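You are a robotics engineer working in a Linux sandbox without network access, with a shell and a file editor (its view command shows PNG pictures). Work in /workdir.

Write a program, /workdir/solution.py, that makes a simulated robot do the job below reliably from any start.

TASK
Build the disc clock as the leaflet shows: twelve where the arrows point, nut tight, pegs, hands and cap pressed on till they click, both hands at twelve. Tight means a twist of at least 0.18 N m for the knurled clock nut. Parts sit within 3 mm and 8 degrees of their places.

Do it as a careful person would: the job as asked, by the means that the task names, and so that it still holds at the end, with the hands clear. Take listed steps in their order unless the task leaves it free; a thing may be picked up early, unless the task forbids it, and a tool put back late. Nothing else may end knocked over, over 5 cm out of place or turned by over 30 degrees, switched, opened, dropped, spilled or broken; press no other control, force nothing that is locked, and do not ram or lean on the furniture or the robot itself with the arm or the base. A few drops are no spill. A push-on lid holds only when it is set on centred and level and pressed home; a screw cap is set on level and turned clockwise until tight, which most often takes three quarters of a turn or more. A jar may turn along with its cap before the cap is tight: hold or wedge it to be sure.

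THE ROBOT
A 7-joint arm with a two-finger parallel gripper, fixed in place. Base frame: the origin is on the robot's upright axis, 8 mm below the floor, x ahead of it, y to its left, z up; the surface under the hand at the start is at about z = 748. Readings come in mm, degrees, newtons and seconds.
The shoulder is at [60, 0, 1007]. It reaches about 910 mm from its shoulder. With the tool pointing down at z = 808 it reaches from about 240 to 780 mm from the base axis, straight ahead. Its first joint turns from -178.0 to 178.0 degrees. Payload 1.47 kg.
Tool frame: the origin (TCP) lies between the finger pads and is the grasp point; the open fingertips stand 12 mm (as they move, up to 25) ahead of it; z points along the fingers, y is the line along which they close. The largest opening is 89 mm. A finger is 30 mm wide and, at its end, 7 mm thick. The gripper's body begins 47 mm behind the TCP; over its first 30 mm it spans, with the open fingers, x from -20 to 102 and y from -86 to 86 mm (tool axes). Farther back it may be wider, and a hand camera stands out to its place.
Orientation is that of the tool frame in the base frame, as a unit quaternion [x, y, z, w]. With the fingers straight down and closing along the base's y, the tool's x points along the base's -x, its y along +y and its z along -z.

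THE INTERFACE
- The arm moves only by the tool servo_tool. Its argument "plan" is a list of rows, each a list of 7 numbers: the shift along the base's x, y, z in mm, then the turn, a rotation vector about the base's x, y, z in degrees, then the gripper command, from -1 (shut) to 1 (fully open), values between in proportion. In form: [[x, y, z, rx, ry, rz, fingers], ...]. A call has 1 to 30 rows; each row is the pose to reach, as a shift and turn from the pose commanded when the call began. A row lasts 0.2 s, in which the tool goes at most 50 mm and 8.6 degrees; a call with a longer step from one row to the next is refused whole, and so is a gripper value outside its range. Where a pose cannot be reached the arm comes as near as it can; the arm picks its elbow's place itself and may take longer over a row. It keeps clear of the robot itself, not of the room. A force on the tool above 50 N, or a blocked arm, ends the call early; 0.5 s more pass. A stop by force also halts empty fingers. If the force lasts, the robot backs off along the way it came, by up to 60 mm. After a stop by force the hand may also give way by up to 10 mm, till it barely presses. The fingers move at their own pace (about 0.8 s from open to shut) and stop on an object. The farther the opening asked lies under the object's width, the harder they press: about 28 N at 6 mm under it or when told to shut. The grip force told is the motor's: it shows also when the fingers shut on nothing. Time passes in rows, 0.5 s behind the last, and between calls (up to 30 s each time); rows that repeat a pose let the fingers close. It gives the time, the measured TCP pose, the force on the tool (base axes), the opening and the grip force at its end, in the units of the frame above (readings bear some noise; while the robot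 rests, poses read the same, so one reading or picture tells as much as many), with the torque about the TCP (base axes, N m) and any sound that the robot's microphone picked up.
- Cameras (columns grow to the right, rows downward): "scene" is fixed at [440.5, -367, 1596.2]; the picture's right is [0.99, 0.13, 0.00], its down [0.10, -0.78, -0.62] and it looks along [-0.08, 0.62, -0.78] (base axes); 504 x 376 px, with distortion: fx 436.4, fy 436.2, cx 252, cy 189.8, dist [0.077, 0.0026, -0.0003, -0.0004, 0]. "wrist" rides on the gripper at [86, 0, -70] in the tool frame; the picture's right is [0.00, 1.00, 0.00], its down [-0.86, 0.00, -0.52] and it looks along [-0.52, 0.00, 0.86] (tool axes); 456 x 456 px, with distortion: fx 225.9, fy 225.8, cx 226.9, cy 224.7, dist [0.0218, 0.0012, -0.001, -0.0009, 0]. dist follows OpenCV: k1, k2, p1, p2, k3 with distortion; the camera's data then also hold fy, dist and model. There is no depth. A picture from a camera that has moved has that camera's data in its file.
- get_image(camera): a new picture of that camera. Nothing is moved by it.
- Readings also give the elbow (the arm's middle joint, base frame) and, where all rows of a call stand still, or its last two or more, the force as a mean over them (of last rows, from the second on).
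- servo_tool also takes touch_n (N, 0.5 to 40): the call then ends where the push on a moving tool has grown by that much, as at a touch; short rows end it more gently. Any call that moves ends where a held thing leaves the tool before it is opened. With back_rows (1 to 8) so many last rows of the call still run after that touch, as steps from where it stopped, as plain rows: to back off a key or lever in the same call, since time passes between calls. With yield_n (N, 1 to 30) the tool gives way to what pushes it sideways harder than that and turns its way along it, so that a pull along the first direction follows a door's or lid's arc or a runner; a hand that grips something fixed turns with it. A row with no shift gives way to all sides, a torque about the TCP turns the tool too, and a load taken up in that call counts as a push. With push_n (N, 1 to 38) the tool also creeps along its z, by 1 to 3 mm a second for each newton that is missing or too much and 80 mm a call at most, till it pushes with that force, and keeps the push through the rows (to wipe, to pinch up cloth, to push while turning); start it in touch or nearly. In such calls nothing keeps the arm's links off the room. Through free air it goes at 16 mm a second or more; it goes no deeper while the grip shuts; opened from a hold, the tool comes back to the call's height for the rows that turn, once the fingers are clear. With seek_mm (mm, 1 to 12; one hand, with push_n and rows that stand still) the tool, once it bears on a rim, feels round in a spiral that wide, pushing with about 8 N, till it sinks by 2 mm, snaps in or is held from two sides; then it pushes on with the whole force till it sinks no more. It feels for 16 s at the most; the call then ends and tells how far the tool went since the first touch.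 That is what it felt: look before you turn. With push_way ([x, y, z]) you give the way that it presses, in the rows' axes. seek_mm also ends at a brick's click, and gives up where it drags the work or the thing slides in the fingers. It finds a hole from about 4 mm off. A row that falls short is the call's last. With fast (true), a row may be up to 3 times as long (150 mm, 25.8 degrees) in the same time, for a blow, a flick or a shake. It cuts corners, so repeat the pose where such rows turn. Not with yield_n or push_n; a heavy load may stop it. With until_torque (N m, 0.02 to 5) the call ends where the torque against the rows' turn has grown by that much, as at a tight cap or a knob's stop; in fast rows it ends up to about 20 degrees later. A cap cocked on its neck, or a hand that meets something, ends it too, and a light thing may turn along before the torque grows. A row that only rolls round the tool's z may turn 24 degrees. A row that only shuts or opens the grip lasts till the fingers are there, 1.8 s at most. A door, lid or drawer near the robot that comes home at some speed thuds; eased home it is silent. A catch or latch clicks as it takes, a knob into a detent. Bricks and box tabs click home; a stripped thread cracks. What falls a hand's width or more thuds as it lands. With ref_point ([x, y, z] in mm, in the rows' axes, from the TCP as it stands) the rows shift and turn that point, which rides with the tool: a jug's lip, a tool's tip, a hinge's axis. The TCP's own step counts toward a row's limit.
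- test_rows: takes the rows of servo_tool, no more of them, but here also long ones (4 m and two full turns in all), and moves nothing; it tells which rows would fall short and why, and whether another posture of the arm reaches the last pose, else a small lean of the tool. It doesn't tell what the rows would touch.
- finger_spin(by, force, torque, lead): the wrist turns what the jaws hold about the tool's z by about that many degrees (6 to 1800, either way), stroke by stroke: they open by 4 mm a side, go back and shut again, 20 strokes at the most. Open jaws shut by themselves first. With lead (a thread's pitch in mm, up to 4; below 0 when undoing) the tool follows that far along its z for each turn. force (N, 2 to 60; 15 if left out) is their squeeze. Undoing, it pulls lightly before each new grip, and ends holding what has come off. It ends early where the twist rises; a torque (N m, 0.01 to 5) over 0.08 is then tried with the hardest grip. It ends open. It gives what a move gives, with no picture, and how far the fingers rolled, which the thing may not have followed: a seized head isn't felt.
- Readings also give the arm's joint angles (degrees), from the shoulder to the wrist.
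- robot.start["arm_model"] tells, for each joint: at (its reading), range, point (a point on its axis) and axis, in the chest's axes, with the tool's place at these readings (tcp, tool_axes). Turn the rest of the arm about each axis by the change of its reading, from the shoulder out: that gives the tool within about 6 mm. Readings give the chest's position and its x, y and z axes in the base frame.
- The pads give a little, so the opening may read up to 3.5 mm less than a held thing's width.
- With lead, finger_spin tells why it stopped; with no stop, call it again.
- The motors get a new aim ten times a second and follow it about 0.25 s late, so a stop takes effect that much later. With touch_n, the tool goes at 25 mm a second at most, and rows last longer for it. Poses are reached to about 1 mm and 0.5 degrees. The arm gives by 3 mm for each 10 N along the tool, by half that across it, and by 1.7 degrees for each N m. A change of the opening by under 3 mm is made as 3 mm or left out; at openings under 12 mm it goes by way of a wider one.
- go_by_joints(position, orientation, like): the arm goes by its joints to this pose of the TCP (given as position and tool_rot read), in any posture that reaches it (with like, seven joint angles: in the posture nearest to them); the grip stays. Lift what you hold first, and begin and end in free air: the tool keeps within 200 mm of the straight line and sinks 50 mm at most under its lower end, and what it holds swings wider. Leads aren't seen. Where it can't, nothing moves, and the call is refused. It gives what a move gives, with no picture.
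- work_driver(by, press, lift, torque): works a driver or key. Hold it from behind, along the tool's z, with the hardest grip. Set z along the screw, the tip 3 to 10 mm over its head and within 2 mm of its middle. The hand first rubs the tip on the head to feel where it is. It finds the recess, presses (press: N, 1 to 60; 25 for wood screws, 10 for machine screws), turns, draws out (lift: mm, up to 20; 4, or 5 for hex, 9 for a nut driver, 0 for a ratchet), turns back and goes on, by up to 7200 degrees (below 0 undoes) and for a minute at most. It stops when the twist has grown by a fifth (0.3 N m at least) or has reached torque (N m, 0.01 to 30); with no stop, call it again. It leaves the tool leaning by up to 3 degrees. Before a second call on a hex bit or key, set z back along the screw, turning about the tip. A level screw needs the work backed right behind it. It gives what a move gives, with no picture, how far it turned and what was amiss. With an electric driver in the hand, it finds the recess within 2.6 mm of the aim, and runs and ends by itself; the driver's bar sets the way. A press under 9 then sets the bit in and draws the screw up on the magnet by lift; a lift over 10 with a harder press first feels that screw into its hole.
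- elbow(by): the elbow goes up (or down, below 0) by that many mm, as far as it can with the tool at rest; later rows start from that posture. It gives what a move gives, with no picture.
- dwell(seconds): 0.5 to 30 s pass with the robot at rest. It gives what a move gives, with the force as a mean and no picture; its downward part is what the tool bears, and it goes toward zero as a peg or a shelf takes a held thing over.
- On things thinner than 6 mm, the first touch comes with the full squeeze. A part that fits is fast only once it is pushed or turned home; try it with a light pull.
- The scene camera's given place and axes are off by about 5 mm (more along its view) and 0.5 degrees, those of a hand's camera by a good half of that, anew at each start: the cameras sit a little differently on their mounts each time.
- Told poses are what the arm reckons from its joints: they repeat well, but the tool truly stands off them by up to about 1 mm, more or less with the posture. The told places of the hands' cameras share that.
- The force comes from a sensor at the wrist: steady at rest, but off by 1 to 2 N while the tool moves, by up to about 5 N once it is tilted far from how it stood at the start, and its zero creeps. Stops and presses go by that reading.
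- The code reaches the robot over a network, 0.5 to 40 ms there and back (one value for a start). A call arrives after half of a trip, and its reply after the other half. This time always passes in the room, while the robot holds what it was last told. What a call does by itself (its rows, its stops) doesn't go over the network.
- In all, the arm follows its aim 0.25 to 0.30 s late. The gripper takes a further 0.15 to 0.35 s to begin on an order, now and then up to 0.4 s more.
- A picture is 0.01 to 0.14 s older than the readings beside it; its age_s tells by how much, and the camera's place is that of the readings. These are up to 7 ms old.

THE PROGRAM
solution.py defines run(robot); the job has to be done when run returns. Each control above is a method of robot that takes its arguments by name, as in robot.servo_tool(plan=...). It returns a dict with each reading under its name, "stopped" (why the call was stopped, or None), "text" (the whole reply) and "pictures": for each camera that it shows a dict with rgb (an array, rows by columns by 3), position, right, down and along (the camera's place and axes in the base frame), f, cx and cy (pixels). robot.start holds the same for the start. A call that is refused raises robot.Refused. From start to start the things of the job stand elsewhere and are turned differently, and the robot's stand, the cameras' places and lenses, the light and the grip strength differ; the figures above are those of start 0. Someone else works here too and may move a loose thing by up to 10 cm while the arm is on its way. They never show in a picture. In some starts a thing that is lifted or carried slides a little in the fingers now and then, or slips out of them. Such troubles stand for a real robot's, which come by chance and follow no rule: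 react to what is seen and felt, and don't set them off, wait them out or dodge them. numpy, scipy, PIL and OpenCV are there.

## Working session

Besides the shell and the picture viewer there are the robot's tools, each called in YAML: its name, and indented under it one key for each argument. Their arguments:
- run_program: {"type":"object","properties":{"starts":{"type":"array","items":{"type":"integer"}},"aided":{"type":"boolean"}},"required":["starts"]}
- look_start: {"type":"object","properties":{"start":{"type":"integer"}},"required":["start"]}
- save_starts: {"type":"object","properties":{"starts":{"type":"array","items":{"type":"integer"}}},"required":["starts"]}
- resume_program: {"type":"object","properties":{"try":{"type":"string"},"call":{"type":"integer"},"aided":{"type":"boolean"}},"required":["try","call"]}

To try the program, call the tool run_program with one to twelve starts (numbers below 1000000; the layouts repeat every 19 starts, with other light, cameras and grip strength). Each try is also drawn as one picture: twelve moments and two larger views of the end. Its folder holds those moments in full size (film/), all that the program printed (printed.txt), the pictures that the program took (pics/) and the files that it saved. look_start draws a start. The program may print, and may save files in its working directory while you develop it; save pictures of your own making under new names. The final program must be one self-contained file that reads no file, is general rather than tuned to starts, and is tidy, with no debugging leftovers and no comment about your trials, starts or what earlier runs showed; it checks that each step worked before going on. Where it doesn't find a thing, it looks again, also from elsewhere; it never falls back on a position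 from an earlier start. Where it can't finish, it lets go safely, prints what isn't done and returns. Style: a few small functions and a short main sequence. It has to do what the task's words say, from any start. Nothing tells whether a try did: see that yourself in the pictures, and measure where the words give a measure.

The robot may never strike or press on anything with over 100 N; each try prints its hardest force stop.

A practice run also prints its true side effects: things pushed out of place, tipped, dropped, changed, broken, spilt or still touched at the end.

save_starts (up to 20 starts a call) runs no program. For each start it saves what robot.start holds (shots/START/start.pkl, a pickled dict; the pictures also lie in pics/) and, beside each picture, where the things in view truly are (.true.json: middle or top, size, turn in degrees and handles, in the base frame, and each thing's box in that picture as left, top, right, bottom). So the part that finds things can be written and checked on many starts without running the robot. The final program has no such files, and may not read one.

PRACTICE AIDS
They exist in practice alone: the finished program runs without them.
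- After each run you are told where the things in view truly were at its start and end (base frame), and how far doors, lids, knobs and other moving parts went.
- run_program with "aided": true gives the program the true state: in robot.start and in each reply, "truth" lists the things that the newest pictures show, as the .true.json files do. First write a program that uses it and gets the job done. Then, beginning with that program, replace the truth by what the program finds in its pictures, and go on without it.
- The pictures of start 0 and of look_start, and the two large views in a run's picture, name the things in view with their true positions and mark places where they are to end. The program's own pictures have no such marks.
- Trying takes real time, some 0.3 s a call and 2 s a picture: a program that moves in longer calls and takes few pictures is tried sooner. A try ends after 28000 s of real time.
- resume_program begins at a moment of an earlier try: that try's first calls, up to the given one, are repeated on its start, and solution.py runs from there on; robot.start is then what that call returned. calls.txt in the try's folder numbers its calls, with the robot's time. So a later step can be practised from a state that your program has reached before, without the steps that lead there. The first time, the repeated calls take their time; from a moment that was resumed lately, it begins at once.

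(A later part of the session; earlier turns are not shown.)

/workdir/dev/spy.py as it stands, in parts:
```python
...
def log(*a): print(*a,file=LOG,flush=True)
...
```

View /workdir/runs/041_start102/film.png

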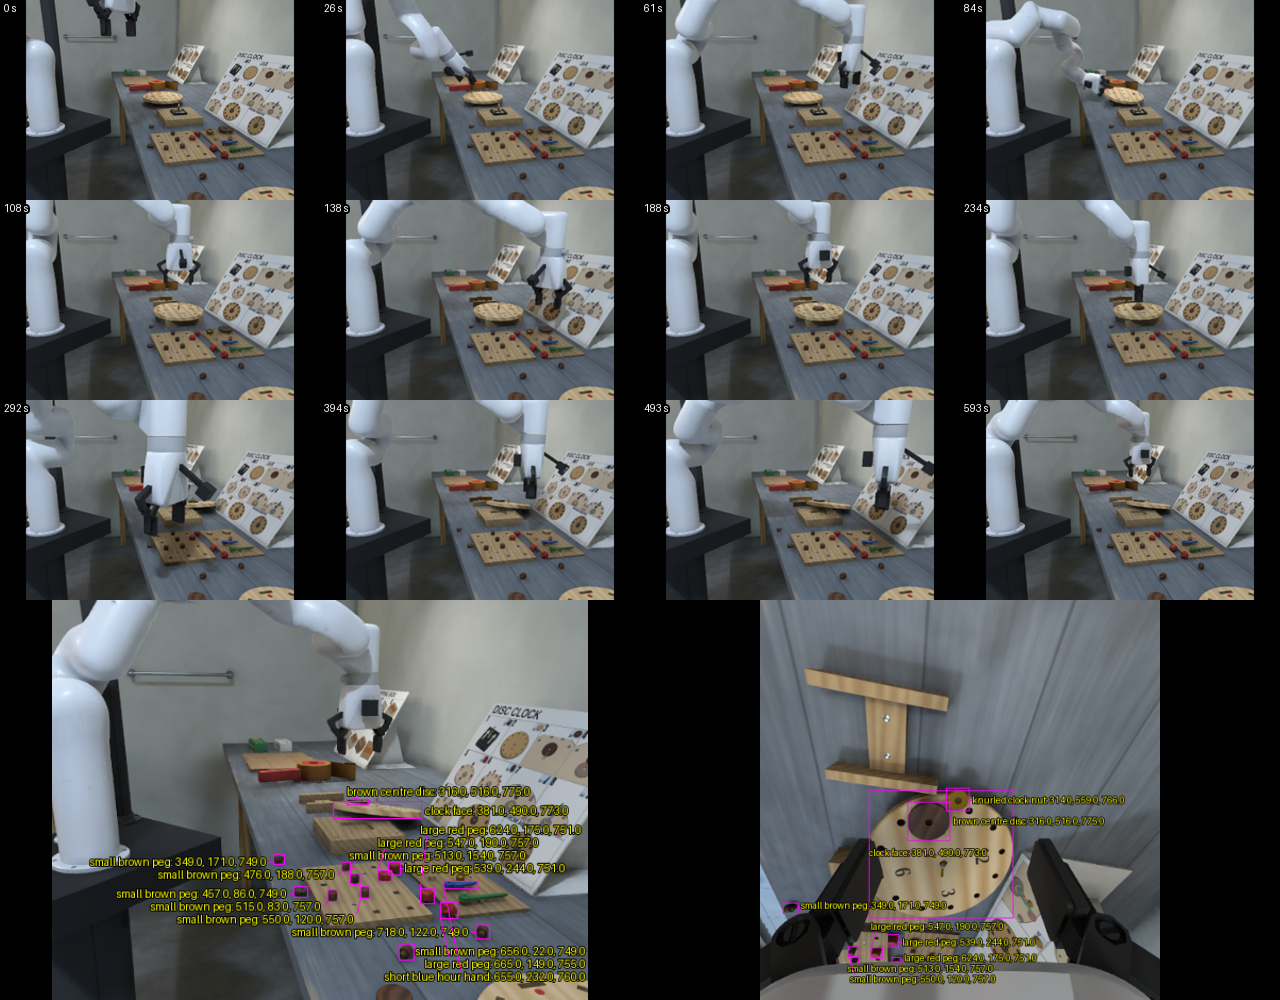

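```bash
cd /workdir && sed -n 100,208p runs/041_start102/log.txt | sed 's/{.like[^}]*}//; s/; the commanded.*//; s/ q \[[^]]*\]//' | cut -c1-170
```

```text
#86 servo {'plan': 3} t132 [406.9  96.7 114.3] F [-0.8 -0.6 -0. ] w 62.0  
#87 go_by  t138 [427.  118.7 118.7] F [-0.4  0.2  0.1] w 62.0  
#88 servo {'plan': 5} t140 [427.3 118.8  68.7] F [-0.6 -0.5  0.6] w 62.0  
#89 servo {'plan': 10, 'touch_n': 5} t142 [426.9 118.9  36.3] F [-0.6 -0.1 -0.2] w 62.0  
#90 servo {'plan': 3} t144 [427.  119.   36.5] F [-0.5 -0.2  0. ] w 49.5  
picked sc0.88 o12 lean0 w49.5 at [ 0.5 -0.  20.5] 
#91 servo {'plan': 2} t145 [426.7 118.1  60.9] F [-0.9 -0.4 -0.3] w 49.5  
#92 go_by  t146 [378.3  98.8  82.4] F [-0.2 -0.6  0.2] w 49.5  
#93 go_by  t148 [332.5  71.6 101.1] F [-0.5 -0.5 -0.1] w 49.5  
#94 go_by  t149 [290.6  38.5 115.2] F [-0.2  0.2  0.1] w 49.5  
#95 go_by  t151 [254.1  -1.6 124.3] F [-0.4 -0.1 -0.1] w 49.5  
#96 image
 fit insert centre disc [ 0.1 -2.6 -0. ]  m0.73
#97 servo {'plan': 6} t153 [254.8   1.5 110.2] F [-0.5 -0.3 -0.1] w 49.5  
#98 servo {'plan': 28, 'touch_n': 3} t158 [254.9   1.6  81.4] F [-0.7 -1.1  0.7] w 49.5  stopped in row 22: the force on the tool changed by as much as was asked
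#99 servo {'plan': 7, 'push_n': 4, 'push_way': [0, 0, -1], 'yield_n': 1} t160 [255.    1.   78.3] F [-0.8 -0.  -0.4] w 49.5  
#100 servo {'plan': 7, 'push_n': 1, 'push_way': [0, 0, -1], 'yield_n': 1} t161 [254.9   0.7  74.8] F [-0.7 -0.3 -0.2] w 49.5  
 slide (4,)  [254.9  -1.2  54.8] 
#101 servo {'plan': 2} t162 [255.    0.7  79.2] F [-0.4 -0.1 -0.2] w 49.5  
#102 servo {'plan': 4} t164 [255.3   1.9  79. ] F [-0.8 -2.9  0.6] w 49.5  
#103 servo {'plan': 7, 'touch_n': 3} t165 [255.2   1.9  73.5] F [-0.4 -1.2 -0.2] w 49.5  stopped in row 6: the force on the tool changed by as much as was asked
#104 servo {'plan': 7, 'push_n': 4, 'push_way': [0, 0, -1], 'yield_n': 1} t167 [255.3   1.8  68.7] F [-0.3 -2.   4.1] w 49.5  
#105 servo {'plan': 7, 'push_n': 1, 'push_way': [0, 0, -1], 'yield_n': 1} t169 [255.2   1.1  68.7] F [-0.4 -0.6  2.6] w 49.5  
 slide (4,)  [255.3  -0.4  45.2] 
#106 servo {'plan': 3} t171 [255.4   1.1  67.8] F [-0.5 -0.2  0.3] w 58.0  
let go centre disc [255.1  -1.   48.2] t0 y90 m1.00 
#107 servo {'plan': 2} t172 [254.9   0.8  92.7] F [-0.3 -0.4 -0. ] w 58.0  
#108 servo {'plan': 3} t174 [254.9   0.8  92.7] F [-0.5 -0.3  0.2] w 88.8  
#109 go_by  t176 [232.9  -4.2 130. ] F [-0.1  0.1 -0.1] w 88.8  
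#110 image
#111 go_by  t179 [254.1  20.1 130. ] F [-0.5 -0.3  0.1] w 88.8  
#112 image
#113 go_by  t182 [274.6  -5.  129.9] F [-0.5 -0.2  0.1] w 88.8  
#114 image
 best_fit centre disc [254.6   0.8  48.8] t0 y92 m0.81
on spindle centre disc [254.6   0.8  48.8] t0 y92 m0.81
#115 go_by  t182 [241.   -1.2 163. ] F [-0.9 -0.4  0.2] w 88.8  
#116 image
#117 go_by  t185 [241.8  -2.3 163.4] F [-0.  -0.1 -0. ] w 88.8  
#118 image
#119 go_by  t188 [243.6  -0.8 163.1] F [-0.3 -0.3  0.2] w 88.8  
#120 image
 fit measure_face dial [-0.1  1.3 -0. ]  m0.89
face face [254.    0.2  38. ] t0 y90 m1.00 
=== mount [('nut', 0)] call 120 cpu 15 real 183
#121 go_by  t189 [233.   -3.3 129.7] F [-0.5 -0.1  0. ] w 88.8  
#122 image
#123 go_by  t192 [254.3  20.8 129.9] F [-0.1 -0.1  0.2] w 88.8  
#124 image
#125 go_by  t194 [274.5  -3.5 129.5] F [-0.1  0.   0.5] w 88.8  
#126 image
 best_fit nut [254.3   0.7  69. ] t0 y88 m0.06
on spindle None
#127 go_by  t196 [453.8  43.7  70.9] F [-0.4  0.1  0.2] w 88.8  
#128 image
#129 go_by  t198 [442.   74.7  70.8] F [-0.3 -0.3  0.4] w 88.8  
#130 image
#131 go_by  t201 [414.   57.1  71.1] F [-0.  -0.1  0.1] w 88.8  
#132 image
examined nut [434.8  55.   18. ] t0 y17 m0.81  im 132
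#133 servo {'plan': 3} t205 [414.   57.1  71.1] F [-0.1 -0.2 -0. ] w 38.0  
#134 go_by  t207 [434.4  55.   71.5] F [0.3 0.1 0.3] w 38.0  
#135 servo {'plan': 9, 'touch_n': 5} t210 [434.3  55.1  40.2] F [-0.4 -0.1  0.2] w 38.0  
#136 servo {'plan': 3} t211 [435.4  54.8  40.2] F [-0.4 -0.1  0.5] w 25.2  
picked sc1.06 o12 lean0 w25.2 at [ 0.   0.  22.2] 
#137 servo {'plan': 2} t212 [434.1  54.9  64.9] F [ 0.   0.1 -0.2] w 25.2  
#138 go_by  t213 [385.9  49.4  83.3] F [-0.5 -0.3 -0.4] w 25.2  
#139 go_by  t214 [339.9  37.4  99.4] F [-0.3 -0.3 -0.3] w 25.2  
#140 go_by  t215 [295.   20.9 114.7] F [-0.4 -0.3 -0.2] w 25.2  
#141 go_by  t216 [254.1   0.7 126.7] F [-0.3  0.2  0. ] w 25.2  
#142 image
 fit insert nut [ 0.1  1.5 -0. ]  m0.24
#143 servo {'plan': 6} t218 [253.7   0.2 112.4] F [-0.4  0.  -0.2] w 25.2  
#144 servo {'plan': 24, 'touch_n': 3} t220 [254.5   0.5  98.5] F [ 2.   1.2 -1. ] w 3.2  stopped in row 12: the force on the tool changed by as much as was asked
#145 servo {'plan': 7, 'push_n': 3, 'push_way': [0, 0, -1], 'yield_n': 1} t222 [254.9   0.3  98.3] F [-0.9 -0.6  4. ] w 3.2  
#146 servo {'plan': 7, 'push_n': 1, 'push_way': [0, 0, -1], 'yield_n': 1} t224 [255.3  -0.1  98.5] F [-0.2  0.1  0.1] w 3.2  
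 slide (3,)  [254.9   0.3  72.1] 
#147 servo {'plan': 2} t225 [255.3  -0.5 100.9] F [-0.5 -0.2 -3.5] w 3.2  
#148 servo {'plan': 4} t227 [254.6   0.3 101. ] F [-0.2  0.1 -3.5] w 3.2  
#149 servo {'plan': 16, 'touch_n': 3} t228 [254.9   1.2  98.3] F [-0.2 -0.3 -0.1] w 3.2  stopped in row 5: the force on the tool changed by as much as was asked
#150 servo {'plan': 7, 'push_n': 3, 'push_way': [0, 0, -1], 'yield_n': 1} t230 [254.9   1.   98.3] F [0.2 0.5 3.1] w 3.2  
#151 servo {'plan': 7, 'push_n': 1, 'push_way': [0, 0, -1], 'yield_n': 1} t232 [254.8   0.8  98.3] F [-0.4 -0.6  0.5] w 3.2  
 slide (3,)  [254.7   1.1  72.1] 
#152 servo {'plan': 2} t233 [254.9   0.5 101. ] F [-0.7 -0.1 -3.7] w 3.2  
#153 servo {'plan': 4} t234 [253.8  -1.  101.2] F [ 0.7  0.5 -3.2] w 3.2  
#154 servo {'plan': 17, 'touch_n': 3} t236 [254.3  -0.3  98.8] F [ 1.9  1.1 -0.6] w 3.2  stopped in row 5: the force on the tool changed by as much as was asked
#155 servo {'plan': 7, 'push_n': 3, 'push_way': [0, 0, -1], 'yield_n': 1} t238 [254.9  -0.1  98.5] F [0.1 0.9 2.9] w 3.2  
#156 servo {'plan': 7, 'push_n': 1, 'push_way': [0, 0, -1], 'yield_n': 1} t240 [254.9  -0.1  98.5] F [-0.1 -0.1  2.4] w 3.2  
 slide (3,)  [254.9  -0.   72.3] 
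#157 servo {'plan': 2} t241 [255.1  -0.  100.3] F [-0.2 -0.3 -3.7] w 3.2  
#158 servo {'plan': 4} t242 [253.7   0.3 100.8] F [ 2.  -0.4 -2.5] w 3.2  
#159 servo {'plan': 16, 'touch_n': 3} t244 [254.3   1.1  98.7] F [ 2.4 -1.8 -0.2] w 3.2  stopped in row 5: the force on the tool changed by as much as was asked
#160 servo {'plan': 7, 'push_n': 3, 'push_way': [0, 0, -1], 'yield_n': 1} t246 [254.7   1.   98.4] F [0.2 0.5 3.1] w 3.2  
#161 servo {'plan': 7, 'push_n': 1, 'push_way': [0, 0, -1], 'yield_n': 1} t248 [254.9  -0.1  98.5] F [-0.2 -0.7  0.9] w 3.2  
 slide (3,)  [254.6   1.3  72.2] 
#162 servo {'plan': 2} t249 [255.4   0.2 101.7] F [-0.1 -0.1 -3.9] w 3.2  
#163 servo {'plan': 4} t250 [255.2  -0.6 102. ] F [-0.5  0.2 -3.5] w 3.2  
#164 servo {'plan': 17, 'touch_n': 3} t252 [255.1  -0.   98.3] F [-0.3 -0.3  0.1] w 3.2  stopped in row 6: the force on the tool changed by as much as was asked
#165 servo {'plan': 7, 'push_n': 3, 'push_way': [0, 0, -1], 'yield_n': 1} t254 [255.1  -0.   98.3] F [0.2 0.6 3.1] w 3.2  
#166 servo {'plan': 7, 'push_n': 1, 'push_way': [0, 0, -1], 'yield_n': 1} t256 [255.1  -0.   98.3] F [0.1 0.4 0.3] w 3.2  
 slide (3,)  [255.    0.1  72.1] 
#167 servo {'plan': 2} t257 [255.   -0.7 101.3] F [-0.1  0.  -3.6] w 3.2  
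!!! TROUBLE the nut does not go on call 167
#168 servo {'plan': 2} t258 [255.   -0.2 127.9] F [-0.9 -0.1 -4.1] w 3.2  
#169 go_by  t259 [224.   27.7 120.4] F [-0.1  0.1 -3.5] w 3.2  
#170 go_by  t260 [190.7  53.1 113. ] F [ 0.2  0.4 -3.6] w 3.2  
#171 go_by  t260 [153.7  74.9 104.7] F [-1.5 -0.2  2.3] w 3.5  
#172 go_by  t261 [126.   94.5  92. ] F [11.   3.1  4. ] w 4.5  
#173 servo {'plan': 5} t263 [130.7 104.7  79. ] F [ 4.6 -0.1  0.8] w 4.5  stops so far: 1, the hardest at 62 N | stopped in row 5: the force on the tool passed its limit 
```

```bash
cd /workdir && cat > S <<'E'
#!/bin/bash
# S run from to : compact log excerpt
awk -v a=$2 -v b=$3 '/^#[0-9]+/{n=substr($1,2)+0} n>=a&&n<=b' runs/$1/log.txt | grep -v ' image$' | sed "s/{.like[^}]*}//; s/; the commanded.*//; s/ q \[[^]]*\]//; s/the force on the tool changed by as much as was asked/touch/; s/'//g; s/, push_way: \[[^]]*\]//; s/  */ /g" | cut -c1-${4:-170}
E
chmod +x S; ./S 041_start103 289 300; grep -v '^#' runs/041_start103/log.txt | sed -n '/call 283/,/call 530/p' | cut -c1-500; ./S 041_start106 452 462;  ./S 041_start104 250 285
```

```text
#289 go_by t583 [648.1 33.6 67.8] F [ 0.6 -0.6 -0.3] w 88.8 
#291 go_by t586 [616.3 26.8 68.5] F [-0.1 -0.5 -0.8] w 88.8 
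examined red peg [635. 16.9 12.1] t0 y38 m0.93 im 292
#293 servo {plan: 3} t589 [616.3 26.8 68.2] F [ 0.1 -0.8 -0.7] w 31.9 
#294 go_by t592 [634.8 17.2 64.6] F [ 0.1 -0.5 -0.6] w 31.7 
#295 servo {plan: 9, touch_n: 5} t594 [635.4 17.1 32.8] F [ 0.2 -0.6 -0.5] w 31.7 
#296 servo {plan: 3} t596 [635.4 17. 32.8] F [ 0.1 -0.6 -0.4] w 19.7 
picked sc1.16 o12 lean0 w19.7 at [-0.3 -0. 20.7] 
#297 servo {plan: 2} t597 [635.4 16.8 57.4] F [ 0.1 -0.4 -0.5] w 0.0 stopped in row 2: the held thing left the tool
!!! TROUBLE the red peg slipped out call 297
#298 servo {plan: 3} t599 [635.4 16.8 57.4] F [ 0.3 -0.6 -0.7] w 88.8 
#299 go_by t601 [413.3 -7.4 143.4] F [ 0.3 -0.4 -0.5] w 88.8 
#300 go_by t602 [ 254.6 -136.8 152.1] F [ 0.1 -0.6 -0.6] w 88.8 
=== mount [('red peg', 6)] call 283 cpu 24 real 639
examined red peg [635.   16.9  12.1] t0 y38 m0.93  im 292
picked sc1.16 o12 lean0 w19.7 at [-0.3 -0.  20.7] 
!!! TROUBLE the red peg slipped out call 297
scan 13 
examined red peg [635.   17.4  12.1] t0 y47 m1.00  im 317
picked sc1.16 o12 lean0 w19.7 at [-0.2 -0.  20.5] 
 fit find_hole hole [-0.9  0.3 -0. ]  m0.97
 fit insert red peg [-0.   0.5 -0. ]  m0.61
 slide ()  [254.  -81.4  46. ] 
let go red peg [254.  -81.5  57.5] t0 y80 m1.00 
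!!! TROUBLE the red peg is not where it was call 342
scan 12 brown peg [613.8 -57.7   6.8] t90 y-44 m0.75; brown peg [525.  -74.7  18. ] t0 y131 m0.87; brown peg [ 321.3 -150.6    6.9] t90 y-2 m0.79; brown peg [ 656.8 -107.1    6.6] t90 y157 m0.81; brown peg [ 494.4 -185.5    7.4] t90 y158 m0.83; brown peg [474.8 -74.9  17.7] t0 y44 m0.85; brown peg [ 376.8 -142.1    6.8] t90 y-164 m0.85; brown peg [ 475.  -124.6   18.2] t0 y-107 m0.87; cap [475.8  68.5  10.1] t0 y38 m0.83; red peg [664.6 -39.6  11.9] t0 y175 m0.99; hour hand [536.3  60.7  14.1] t
examined red peg [664.7 -39.5  12.2] t0 y-87 m0.86  im 416
picked sc1.16 o12 lean0 w19.9 at [ 0.   0.  20.3] 
 fit find_hole hole [-0.3  0.4 -0. ]  m0.94
 fit insert red peg [-0.   0.6 -0. ]  m0.56
 slide ()  [254.2 -82.8  46.7] 
let go red peg [254.3 -82.7  58.2] t0 y-41 m1.00 
examined red peg [253.7 -82.5  58.5] t0 y-38 m0.94  im 442
 press 13 CLICK [ 0.2 -2.2 -6.7] 
=== mount [('red peg', 9)] call 451 cpu 58 real 888
scan 11 brown peg [ 494.6 -185.6    7.4] t90 y159 m0.83; brown peg [ 321.5 -150.7    6.8] t90 y-1 m0.85; brown peg [614.  -57.4   7.1] t90 y-43 m0.79; brown peg [ 377.  -142.1    6.7] t90 y-165 m0.85; brown peg [525.3 -74.6  18.1] t0 y-48 m0.93; brown peg [ 657.  -106.1    8.2] t100 y156 m0.84; brown peg [ 475.3 -124.6   17.8] t0 y-120 m0.93; brown peg [475.4 -74.7  18.1] t0 y76 m0.89; cap [475.6  68.7  10.2] t0 y-2 m0.84; hour hand [536.5  60.5  13.8] t40 y90 m0.88; minute hand [572.   59.   17
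scan 11 brown peg [613.8 -57.7   7. ] t90 y-43 m0.73; brown peg [525.1 -74.7  18.1] t0 y43 m0.85; brown peg [ 321.3 -150.6    7.1] t90 y-1 m0.82; brown peg [ 656.8 -106.9    6.9] t90 y157 m0.83; brown peg [ 494.4 -185.5    7.3] t90 y158 m0.83; brown peg [474.9 -74.9  17.7] t0 y131 m0.85; brown peg [ 376.9 -142.1    6.9] t90 y-164 m0.84; brown peg [ 475.  -124.6   18.1] t0 y76 m0.84; cap [476.   68.5  10.1] t0 y53 m0.82; hour hand [536.6  60.6  14.5] t42 y90 m0.81; minute hand [572.1  59.1  17.9]
!!! TROUBLE no red peg is to be seen call 530
#452 go_by t865 [ 449.6 -146.4 62.3] F [0.3 0.1 0.2] w 88.8 
#454 go_by t868 [ 442. -177.8 62.4] F [ 0.1 0.3 -0. ] w 88.8 
examined brown peg [ 432.8 -159.4 6.5] t90 y-5 m0.64 im 455
#456 servo {plan: 3} t872 [ 442.1 -177.9 62.4] F [ 0.2 0.4 -0.2] w 25.5 
#457 go_by t876 [ 429.9 -170. 57.3] F [ 0.2 0.2 -0. ] w 25.5 
#458 servo {plan: 10, touch_n: 5} t878 [ 430.3 -169.7 26. ] F [0.4 0.4 0.3] w 25.5 stopped in row 10: touch
#459 servo {plan: 3} t880 [ 430.3 -169.7 26.2] F [0.3 0.3 0.5] w 18.5 
picked sc1.21 o8 lean0 w18.5 at [10.4 2.5 19.7] 
#460 servo {plan: 3} t881 [ 430.2 -169.5 76. ] F [ 0.5 0.4 -0.2] w 0.0 stopped in row 3: the held thing left the tool
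!!! TROUBLE the brown peg slipped out call 460
#461 servo {plan: 3} t884 [ 430.3 -169.7 76.3] F [ 0.3 0.5 -0.1] w 88.8 
#462 go_by t885 [ 244.9 -134.4 152. ] F [ 0.3 -0. -0. ] w 88.8 
#250 go_by t361 [295.4 20.9 114.9] F [-0. 0.4 0.2] w 25.3 
#251 go_by t362 [253.6 -1.4 127.5] F [-0.4 0.3 0.1] w 25.3 
 fit insert nut [ 0. 0. -0.] m0.42
#253 servo {plan: 6} t364 [253.4 -0.7 112.1] F [-0.2 0.1 -0.5] w 25.3 
#254 servo {plan: 24, touch_n: 3} t369 [254.1 -0.3 84.1] F [-0. 0.6 0.3] w 25.3 stopped in row 22: touch
#255 servo {plan: 7, push_n: 3, yield_n: 1} t371 [254.1 -0.3 84.1] F [ 0. -0.1 2.6] w 25.3 
#256 servo {plan: 7, push_n: 1, yield_n: 1} t373 [254.1 -0.3 84.1] F [-0.1 0.1 0.1] w 25.3 
 slide (3,) [254.1 -0.3 58.1] 
#257 servo {plan: 2} t374 [254. -0.6 87.8] F [-0. 0.3 -0.4] w 25.3 
#258 servo {plan: 4} t375 [254.1 -0.6 87.5] F [-0.1 0.2 -0.4] w 25.3 
#259 servo {plan: 7, touch_n: 3} t376 [254.1 -0.4 84.2] F [0.1 0.1 0.4] w 25.3 stopped in row 5: touch
#260 servo {plan: 7, push_n: 3, yield_n: 1} t378 [254. -0.7 84.2] F [0.2 0.2 2.9] w 25.3 
#261 servo {plan: 7, push_n: 1, yield_n: 1} t380 [254.1 -0.9 84.2] F [ 0.3 0.3 -0.1] w 25.3 
 slide (3,) [254. -0.7 58.2] 
#262 servo {plan: 2} t381 [254.1 -0.9 87.6] F [-0.2 -0.1 -0.2] w 25.3 
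#263 servo {plan: 4} t383 [252.8 -1.4 87.7] F [0.2 0.8 0.2] w 25.3 
#264 servo {plan: 8, touch_n: 3} t384 [253.3 -1.3 87.2] F [0.1 0.9 0.5] w 25.3 stopped in row 4: touch
#265 servo {plan: 7, push_n: 3, yield_n: 1} t386 [253.4 -0.9 86.9] F [0.6 0.8 2.2] w 25.3 
#266 servo {plan: 7, push_n: 1, yield_n: 1} t388 [253.4 -1. 86.9] F [0.1 0.4 0.2] w 25.3 
 slide (3,) [253.4 -0.9 60.9] 
#267 servo {plan: 2} t389 [253.3 -1.3 91.2] F [-0.2 0.3 -0.4] w 25.3 
#268 servo {plan: 4} t390 [252.4 -1. 91. ] F [-0. 0.4 -0.5] w 25.3 
#269 servo {plan: 10, touch_n: 3} t392 [253.6 -0.3 86.6] F [ 1.8 0.1 -1. ] w 25.3 stopped in row 5: touch
#270 servo {plan: 7, push_n: 3, yield_n: 1} t393 [253.7 -0.6 85.2] F [ 1.2 0.8 -0.1] w 25.3 
#271 servo {plan: 7, push_n: 1, yield_n: 1} t395 [254.1 -0.2 84.3] F [ 0.8 -0.2 2.6] w 25.3 
 slide (3,) [253.7 -0.6 59.2] 
#272 servo {plan: 2} t396 [253.9 -0.4 87.4] F [-0.1 0.4 -0.5] w 25.3 
#273 servo {plan: 4} t398 [253.7 -1.4 87.2] F [-0.2 0.3 -0.2] w 25.3 
#274 servo {plan: 7, touch_n: 3} t399 [254.1 -0.9 84.2] F [-0. 0.6 0.1] w 25.3 stopped in row 4: touch
#275 servo {plan: 7, push_n: 3, yield_n: 1} t401 [254.1 -0.8 84.2] F [-0.1 -0.1 2.7] w 25.3 
#276 servo {plan: 7, push_n: 1, yield_n: 1} t403 [254.1 -0.9 84.2] F [-0.1 -0. 0.3] w 25.3 
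 slide (3,) [254. -0.8 58.2] 
#277 servo {plan: 2} t404 [254. -0.9 88.3] F [-0.1 0.2 -0.3] w 25.3 
!!! TROUBLE the nut does not go on call 277
#278 servo {plan: 3} t405 [254. -1.5 138.2] F [-0.4 0.2 -0.3] w 25.3 
#279 go_by t406 [224.2 30.3 123.9] F [-0.1 0.1 -0.7] w 25.3 
#280 go_by t407 [190.2 58.3 106.6] F [-0.1 0.1 0.1] w 25.3 
#281 go_by t408 [154.4 81.7 86.5] F [-0.2 0.6 -0.2] w 25.3 
#282 go_by t408 [115.5 100.5 64. ] F [-0.1 -0.1 -0.6] w 25.3 
#283 servo {plan: 4} t410 [114.7 99.5 37.7] F [-0. 0.3 0. ] w 25.3 
#284 servo {plan: 15, touch_n: 3} t412 [114.3 100. 30.3] F [-0.1 0.4 0.4] w 25.3 stopped in row 9: touch
#285 servo {plan: 3} t414 [114.3 100. 30.3] F [-0.3 0.6 0.2] w 33.3 
let go nut [114.3 99.9 8.3] t0 y-50 m1.00 
```

```bash
cd /workdir && ./S 041_start103 318 342; for d in runs/03[4-9]* runs/04*; do awk '/^=== mount \[\(.nut/{f=1;next} /^===/{f=0} f&&/ slide/{gsub(/[][]/," ");printf "%s ",$5}' $d/log.txt; echo -n "| "; done
```

```text
#318 servo {plan: 3} t631 [616.6 27.2 67.6] F [ 0.2 -0.5 -0.6] w 31.9 
#319 go_by t633 [634.8 18.1 65. ] F [ 0.2 -0.4 -0.6] w 31.9 
#320 servo {plan: 10, touch_n: 5} t636 [636.2 17. 32.6] F [ 0.1 -0.4 -0.5] w 31.9 
#321 servo {plan: 3} t638 [636.3 17. 32.6] F [ 0.1 -0.4 -0.4] w 19.7 
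picked sc1.16 o12 lean0 w19.7 at [-0.2 -0. 20.5] 
#322 servo {plan: 2} t639 [636.1 16.7 58.5] F [ 0.3 -0.7 -0.8] w 19.7 
#323 go_by t640 [582. 26.8 70.7] F [ 0.6 -0.9 -0.7] w 19.7 
#324 go_by t640 [527.6 30.1 80.4] F [ 0.2 -0.8 -0.9] w 19.7 
#325 go_by t641 [474.3 26.6 89.2] F [-0.2 -0.4 -0.8] w 19.7 
#326 go_by t642 [422.6 15.2 96. ] F [ 0.3 -0.6 -0.7] w 19.7 
#327 go_by t643 [374.7 -0.8 99.6] F [ 0.1 -0.4 -0.4] w 19.7 
#328 go_by t644 [329. -24.2 101.8] F [ 0.2 -0.5 -0.5] w 19.7 
#329 go_by t645 [289.5 -51.4 102.9] F [ 0.1 -0.4 -0.5] w 19.7 
#330 go_by t646 [254.5 -83.1 99.8] F [ 0.3 -0.4 -0.6] w 19.7 
 fit find_hole hole [-0.9 0.3 -0. ] m0.97
 fit insert red peg [-0. 0.5 -0. ] m0.61
#332 servo {plan: 6} t648 [254.1 -82.4 85.6] F [ 0.2 -0.4 -0.4] w 19.7 
#333 servo {plan: 27, touch_n: 2} t652 [253.9 -81.2 78. ] F [ 0.3 -0.4 0.2] w 19.7 stopped in row 20: touch
 slide () [254. -81.4 46. ] 
#334 servo {plan: 3} t654 [253.9 -81.2 78. ] F [ 0.3 -0.3 -0.4] w 28.3 heard: thud
let go red peg [254. -81.5 57.5] t0 y80 m1.00 
#335 servo {plan: 2} t655 [253.6 -82.2 102.9] F [ 0.4 -0.2 -0.4] w 28.3 
#336 servo {plan: 3} t657 [253.6 -82.3 102.7] F [ 0.4 -0.3 -0.6] w 88.8 
#337 go_by t659 [233.1 -85. 113.7] F [ 0.3 -0.4 -0.8] w 88.8 
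#339 go_by t662 [254. -60.3 113.5] F [ 0.1 -0.5 -0.6] w 88.8 
#341 go_by t664 [274.7 -85.2 113.2] F [ 0.2 -0.2 -0.6] w 88.8 
!!! TROUBLE the red peg is not where it was call 342
55.9 | 55.9 | 56.2 | 56.4 | | | | 55.4 | 55.4 | 55.7 | 56.2 | 56. | 55.7 | | 56.9 | 55.8 | 56.1 | 57.5 | 56. | 55.7 | 56.5 | 54.9 | 59.2 55.9 | 55.7 | 55.7 | 55.8 | 55.9 | 55.4 | 56.3 | 56.3 | 55.8 | 56.3 | 72.1 72.1 72.3 72.2 72.1 | 56. | 58.1 58.2 60.9 59.2 58.2 55.4 | 55.7 | 57.4 57.2 | 58.8 55.9 | 
```

```bash
cd /workdir; ls runs/041_start103 | grep -v -E '^im_|^state_'; ls runs/041_start103/pics | head -5; ls runs/041_start103/pics | wc -l
```

```text
calls.txt
film
film.png
log.txt
pics
printed.txt
solution.py
000_scene.json
000_scene.png
000_wrist.json
000_wrist.png
005_wrist.json
1206
```

```bash
cd /workdir && cat t_rel.py; python t_rel.py 040 041 | tail -150 | cut -c1-170 | head -60
```

```text
# releases over holes in all runs: residual force, tilt, height before and after
import re,glob,sys
import numpy as np
pat=re.compile(r'^#(\d+) (\w+) +(\{.*?\})? ?t\d+ \[(.*?)\] F \[(.*?)\] w ([\d.]+) q .*?<(.{5}) \[(.*?)\] in\[(.*?)\] tilt (\d+)/')
v=lambda s:np.array(s.split(),float)
for f in sorted(sum((glob.glob(f'runs/{r}*/log.txt') for r in sys.argv[1:]),[])):
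    L=[m.groups() for m in map(pat.match,open(f)) if m]
    for a,b in zip(L,L[1:]):
        c=v(a[7]); 
        if 12<float(a[5])<21 and float(b[5])>float(a[5])+.5 and a[6] in('brown','red p') and abs(np.hypot(c[0]-255,c[1])-83)<4 and c[2]<62 and float(a[5])<(15 if a[6]=='brown' else 20.5) and v(a[8])[2]<28:
            d=v(b[7])-c; ok=np.linalg.norm(d[:2])<2.5 and int(b[9])<12 and b[6]==a[6]
            print(f[5:8],f[14:16],a[0],a[6][:3],'dF',(v(a[4])-v(b[4])).round(1),'z',c[2],'t',a[9],'->',*((f'{v(b[7])[2]} t{b[9]}',) if ok else ('POP',)))
040 82 267 red dF [ 0.3 -0.5  1. ] z 54.6 t 0 -> 56.6 t0
040 82 306 red dF [-0.1  0.3  0.5] z 55.6 t 0 -> 56.6 t0
040 82 404 red dF [-0.1 -0.1  0.6] z 55.6 t 0 -> 56.6 t0
040 82 450 red dF [ 0.1 -0.3  0.5] z 55.6 t 1 -> 56.6 t1
040 82 537 bro dF [ 0.1 -0.2  0.7] z 55.6 t 2 -> 56.6 t2
040 84 227 red dF [-0.3  0.2  1.2] z 56.0 t 0 -> 57.0 t0
040 84 340 red dF [0.5 0.  0.8] z 56.0 t 1 -> 57.0 t1
040 84 525 red dF [0.1 0.  1. ] z 56.0 t 0 -> 57.0 t1
040 84 639 bro dF [ 0.  -0.3  0.9] z 56.0 t 1 -> 57.0 t2
040 84 863 bro dF [ 0.3 -0.3  0.7] z 56.0 t 0 -> 57.0 t1
040 84 991 bro dF [ 0.4 -0.1  0.6] z 56.0 t 1 -> 57.0 t1
040 84 1300 bro dF [-0.3  0.4  0.5] z 56.0 t 1 -> 57.0 t1
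040 84 1482 bro dF [ 0.  -0.2  1.5] z 54.0 t 1 -> 54.0 t1
040 84 1731 bro dF [0.6 0.2 0.6] z 57.0 t 0 -> 57.0 t0
040 84 2159 red dF [-0.3  0.7  1.4] z 49.0 t 1 -> 49.0 t1
040 90 294 red dF [ 0.  -0.4  1.2] z 55.5 t 0 -> 56.5 t0
040 90 418 red dF [-0.1  0.1  1.1] z 54.5 t 2 -> 54.5 t2
040 90 565 red dF [-0.1 -0.1  1.2] z 54.5 t 1 -> 56.5 t1
040 90 1051 bro dF [0.1 0.  0.8] z 55.5 t 0 -> 56.5 t0
040 90 1177 bro dF [0.1 0.5 0.9] z 55.5 t 0 -> 56.5 t1
040 90 1244 bro dF [-0.2 -0.3  1.7] z 54.5 t 0 -> 56.5 t1
040 90 1360 bro dF [0.3 0.1 0.5] z 55.5 t 0 -> 56.5 t0
040 90 1406 bro dF [ 0.2 -0.1  0.7] z 55.5 t 5 -> 56.5 t6
040 90 1596 bro dF [0.2 0.6 0.9] z 55.5 t 0 -> 56.5 t1
040 90 1649 bro dF [0.2 0.1 0.2] z 54.5 t 4 -> 54.5 t4
040 91 429 red dF [ 0.2 -0.5  1. ] z 54.8 t 0 -> 55.8 t1
040 91 468 red dF [-0.2 -0.2  1.2] z 53.8 t 2 -> 53.8 t2
040 91 725 red dF [-0.2  0.3  0.8] z 54.8 t 3 -> 55.8 t4
040 91 810 bro dF [0.3 0.4 1. ] z 53.8 t 0 -> 55.8 t1
040 91 951 bro dF [1.  0.3 0.9] z 54.8 t 1 -> 55.8 t1
040 91 1064 bro dF [0.  0.3 0.9] z 54.8 t 1 -> 55.8 t1
040 91 1103 bro dF [-0.3  0.1  1.2] z 54.8 t 1 -> 55.8 t1
040 91 1146 bro dF [0.3 0.1 0.5] z 54.8 t 0 -> 55.8 t0
040 91 1323 bro dF [0.2 0.4 0.6] z 53.8 t 5 -> 53.8 t5
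```

```bash
cd /workdir && cat > t_rel2.py <<'E'
import re,glob,sys
import numpy as np
pat=re.compile(r'^#(\d+) (\w+) +(\{.*?\})? ?t\d+ \[(.*?)\] F \[(.*?)\] w ([\d.]+)')
v=lambda s:np.array(s.split(),float)
rows=[]
for f in sorted(sum((glob.glob(f'runs/{r}*/log.txt') for r in sys.argv[1:]),[])):
    L=open(f).read().split('\n')
    for i,l in enumerate(L):
        if l.startswith(' slide ()') and L[i+2].startswith('let go') and 'CLICK' not in l:
            j=i-1
            while L[j].startswith('#'): j-=1
            C=[pat.match(x) for x in L[j+1:i]]; b=pat.match(L[i+1]); a=C[-1]
            z=v(l[l.index('[')+1:l.index(']')])[2]
            nxt=next(x for x in L[i+3:] if x.startswith(('examined','!!!')))
            m=re.match(r'examined .*?\[(.*?)\] t(\d+)',nxt); ok=m and int(m[2])<20 and v(m[1])[2]>54
            rows.append((f[5:8],f[14:17],b[1],L[i+2][7:10],(v(a[5])-v(b[5])).round(1),round(v(a[5])[2]-v(C[0][5])[2],1),z,len(C)-1,'touch' in a[3],(v(m[1])[2]-11.5,int(m[2])) if ok else 'POP'))
if __name__=='__main__':
    for r in sorted(rows,key=lambda r:r[6]): print(*r)
E
python t_rel2.py 040 041 > /tmp/r.txt; wc -l /tmp/r.txt; head -30 /tmp/r.txt; echo; awk '{print $(NF-4)}' /tmp/r.txt | cut -c1-4 | sort -n | uniq -c | tr '\n' ' '; python t_rel2.py 036 038 039 | grep POP
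```

```text
114 /tmp/r.txt
040 82/ 1262 bro [-1.1  0.7 -0.7] 1.9 35.4 9 False (np.float64(45.8), 0)
040 84/ 1483 bro [ 0.  -0.2  1.5] 2.2 44.5 10 False (np.float64(44.2), 0)
041 100 563 bro [0.1 0.9 0.5] 0.6 44.5 1 True (np.float64(44.2), 0)
040 90/ 419 red [-0.1  0.1  1.1] 1.1 44.7 1 True (np.float64(45.1), 0)
041 100 653 bro [0.1 0.1 0.8] 0.4 44.9 10 False (np.float64(44.5), 0)
041 100 746 bro [ 0.4  0.5 -0.4] -0.6 44.9 13 True (np.float64(43.9), 0)
041 107 841 bro [0.2 0.1 0.5] 0.7 45.0 1 True (np.float64(44.8), 0)
040 90/ 1650 bro [0.2 0.1 0.2] 0.1 45.1 12 False (np.float64(45.2), 0)
040 91/ 1324 bro [0.2 0.4 0.6] 0.6 45.1 7 True (np.float64(44.7), 0)
041 105 335 red [0.4 0.  1. ] 0.8 45.1 11 False (np.float64(45.3), 0)
041 100 692 bro [-0.1  0.1  0.7] 0.8 45.2 1 True (np.float64(46.4), 0)
041 104 620 bro [0.2 0.1 0.5] 0.7 45.2 1 True (np.float64(45.0), 0)
041 101 562 bro [-0.1  0.   0.6] 0.5 45.3 11 False (np.float64(44.7), 0)
041 106 540 bro [ 0.1 -0.3  1.5] 1.2 45.3 1 True (np.float64(46.6), 0)
040 84/ 992 bro [ 0.4 -0.1  0.6] 1.0 45.4 1 True (np.float64(46.2), 0)
040 91/ 469 red [-0.2 -0.2  1.2] 0.9 45.4 2 False (np.float64(45.3), 0)
041 101 347 red [0.5 0.  1.4] 0.9 45.4 1 True (np.float64(47.1), 0)
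041 106 715 bro [0.  0.2 0.9] 0.6 45.4 3 False (np.float64(46.3), 0)
040 91/ 1065 bro [0.  0.3 0.9] 0.9 45.5 1 True (np.float64(46.7), 0)
041 100 501 bro [0.  0.3 0.9] 0.6 45.5 1 True (np.float64(46.7), 0)
041 104 969 bro [-0.3 -0.2  1.6] 1.3 45.5 8 False (np.float64(44.8), 0)
041 106 296 red [ 0.  -0.3  0.7] 0.9 45.5 1 True (np.float64(47.0), 0)
041 106 385 red [-0.2 -0.4  2.1] 2.2 45.5 11 False (np.float64(45.3), 0)
041 106 629 bro [0.2 0.2 0.8] 0.7 45.5 1 True (np.float64(46.9), 0)
041 107 359 red [0.2 0.  0.8] 1.0 45.5 3 False (np.float64(45.7), 0)
040 90/ 1597 bro [0.2 0.6 0.9] 0.8 45.6 1 True (np.float64(46.8), 0)
040 91/ 430 red [ 0.2 -0.5  1. ] 1.0 45.6 4 False (np.float64(46.9), 0)
040 91/ 811 bro [0.3 0.4 1. ] 1.1 45.6 1 True (np.float64(46.5), 0)
041 100 197 red [-0.2 -0.5  1.3] 1.3 45.6 1 True (np.float64(46.8), 0)
041 101 468 bro [0.3 0.  0.6] 0.7 45.6 4 True (np.float64(46.9), 0)

      1 0.6       1 35.4       2 44.5       1 44.7       2 44.9       1 45.0       3 45.1       2 45.2       2 45.3       4 45.4       7 45.5       6 45.6       7 45.7       8 45.8       9 45.9       8 46.0       5 46.1       4 46.2       8 46.3       6 46.4       4 46.5       4 46.6       4 46.7       8 46.8       2 46.9       1 47.0       2 47.1       1 47.2       1 48.1 039 74/ 705 bro [-0.2 -0.3  0.1] 0.1 47.1 1 True POP
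```

```bash
cd /workdir && sed 's/np.float64//; s/[()]//g' /tmp/r.txt | tail -62 | cut -c1-80 | paste - - | column -t -s$'\t' | cut -c1-150; python t_rel.py 033 034 036 038 039 | grep POP
```

```text
033 48 420 bro dF [0.1 0.  0.1] z 58.1 t 0 -> POP
033 48 528 bro dF [ 0.   0.2 -0.1] z 58.1 t 1 -> POP
033 48 773 bro dF [-0.1  0.1 -0.1] z 59.1 t 1 -> POP
033 48 1016 bro dF [-0.1  0.1 -0.2] z 58.1 t 0 -> POP
033 48 1107 bro dF [0. 0. 0.] z 58.1 t 2 -> POP
034 38 236 red dF [-0.1  0.4  0.1] z 55.9 t 2 -> POP
034 41 830 bro dF [0.1 0.  0.2] z 56.4 t 3 -> POP
036 14 651 bro dF [-0.1  2.2  1.4] z 54.3 t 1 -> POP
036 14 900 bro dF [0.1 0.  0.1] z 54.3 t 0 -> POP
036 16 254 red dF [ 2.5 -0.5  1. ] z 55.6 t 0 -> POP
036 16 684 bro dF [ 0.2 -2.4  0.5] z 55.6 t 0 -> POP
036 16 770 bro dF [-0.1  0.   0.4] z 56.6 t 0 -> POP
036 3/ 435 bro dF [-0.6 -1.3  0.2] z 55.9 t 1 -> POP
036 7/ 722 bro dF [-2.3  1.   0.5] z 55.4 t 0 -> POP
036 7/ 787 bro dF [-0.2 -0.1  0.1] z 56.4 t 0 -> POP
038 11 385 red dF [-0.1 -0.1  1. ] z 55.4 t 5 -> POP
038 11 751 bro dF [ 0.   0.  -0.1] z 56.4 t 0 -> POP
038 11 919 bro dF [-2.2  0.9  2. ] z 54.4 t 0 -> POP
038 11 1023 bro dF [ 0.  -0.4  2.1] z 54.4 t 2 -> POP
038 14 446 red dF [ 0.  -0.5  1.6] z 54.0 t 2 -> POP
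038 14 501 red dF [0.7 0.  1.6] z 54.0 t 0 -> POP
038 15 247 red dF [-0.2  0.1  1.8] z 53.7 t 1 -> POP
038 18 1043 bro dF [ 0.7 -0.7  2.3] z 54.9 t 1 -> POP
039 74 704 bro dF [-0.2 -0.3  0.1] z 56.2 t 1 -> POPbash: column: command not found
```

```bash
cd /workdir && for r in 025 026 027 028 030 031 032 033 034 036; do d=$(ls -d runs/$r* | head -1); echo "$r: $(grep -h -E 'Step\(RED' $d/solution.py | head -1 | sed 's/ *//')"; python t_rel.py $r | awk '{if($NF=="POP")p++; else {k=int($(NF-1)+0.5); h[k]++}} END{for(k in h) printf "%s:%d ",k,h[k]; print "POP",p+0}'; done; grep -h '^ press' runs/04[01]*/log.txt | awk '{print $2,$3=="CLICK"}' | sort -n | uniq -c | tr '\n' ';'; python t_rel.py 030 031 032 | cut -c1-70 | head -50
```

```text
025: + [Step(RED_PEG, -6, 6, 4.4, 11, hour) for hour in (12, 3, 6, 9)]
49:1 50:1 52:2 56:1 POP 4
026: + [Step(RED_PEG, -6, 6, 4.4, 11, hour) for hour in (12, 3, 6, 9)]
POP 0
027: + [Step(RED_PEG, -6, 6, 4.4, 11, hour) for hour in (12, 3, 6, 9)]
53:1 POP 0
028: + [Step(RED_PEG, -6, 6, 4.4, 11, hour) for hour in (12, 3, 6, 9)]
56:4 POP 4
030: + [Step(RED_PEG, -6, 6, 4, 10, hour) for hour in (12, 3, 6, 9)]
48:1 51:1 52:2 56:6 57:4 POP 3
031: + [Step(RED_PEG, -6, 6, 4, 10, hour) for hour in (12, 3, 6, 9)]
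53:1 POP 0
032: + [Step(RED_PEG, -6, 6, 4, 10, hour) for hour in (12, 3, 6, 9)]
POP 0
033: + [Step(RED_PEG, -6, 8, 10, 0, hour) for hour in (12, 3, 6, 9)]
57:7 POP 5
034: + [Step(RED_PEG, -6, 8, 10, 0, hour) for hour in (12, 3, 6, 9)]
48:2 53:2 54:3 55:3 56:24 POP 2
036: + [Step(RED_PEG, -6, 8, 10, 0, hour) for hour in (12, 3, 6, 9)]
48:1 53:4 54:1 55:12 56:33 57:12 POP 8
     22 10 1;     48 13 1;     38 16 1;     23 19 1;      3 22 0;      5 22 1;      1 25 1;      2 28 1;030 38 255 red dF [-0.2  0.   0.4] z 55.8 t 3 -> 55.8 t4
030 38 312 red dF [0.1 0.  0.4] z 55.8 t 1 -> 55.8 t1
030 38 354 red dF [ 0.1 -0.8  1.5] z 53.8 t 4 -> POP
030 38 409 red dF [ 0.3 -0.4  1.7] z 53.8 t 1 -> 55.8 t1
030 38 455 red dF [ 0.2  0.1 -0.2] z 55.8 t 4 -> 55.8 t4
030 38 598 bro dF [ 0.2 -0.3  0.1] z 55.8 t 6 -> POP
030 44 223 red dF [ 0.  -0.1 -1.3] z 49.2 t 0 -> 48.2 t1
030 44 311 red dF [0.  0.3 0.6] z 55.2 t 2 -> 56.2 t2
030 44 347 red dF [ 0.7  2.9 -1.8] z 52.2 t 0 -> 51.2 t1
030 44 381 red dF [ 0.2  0.4 -1.5] z 53.2 t 2 -> 52.2 t2
030 44 460 bro dF [0.1 0.3 0.6] z 55.2 t 4 -> 56.2 t4
030 48 202 red dF [ 0.1  0.1 -1. ] z 53.1 t 2 -> 52.1 t1
030 48 247 red dF [-0.1  0.   0.3] z 56.1 t 5 -> POP
030 48 293 red dF [-0.2 -0.2  1.5] z 55.1 t 1 -> 57.1 t5
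030 48 329 red dF [0.4 0.9 1.7] z 57.1 t 3 -> 57.1 t4
030 48 366 red dF [0.2 0.  0.6] z 56.1 t 0 -> 57.1 t1
030 48 433 bro dF [0.2 0.1 0.2] z 56.1 t 4 -> 57.1 t5
031 48 390 bro dF [2.7 2.9 0.3] z 53.1 t 10 -> 53.1 t10
```

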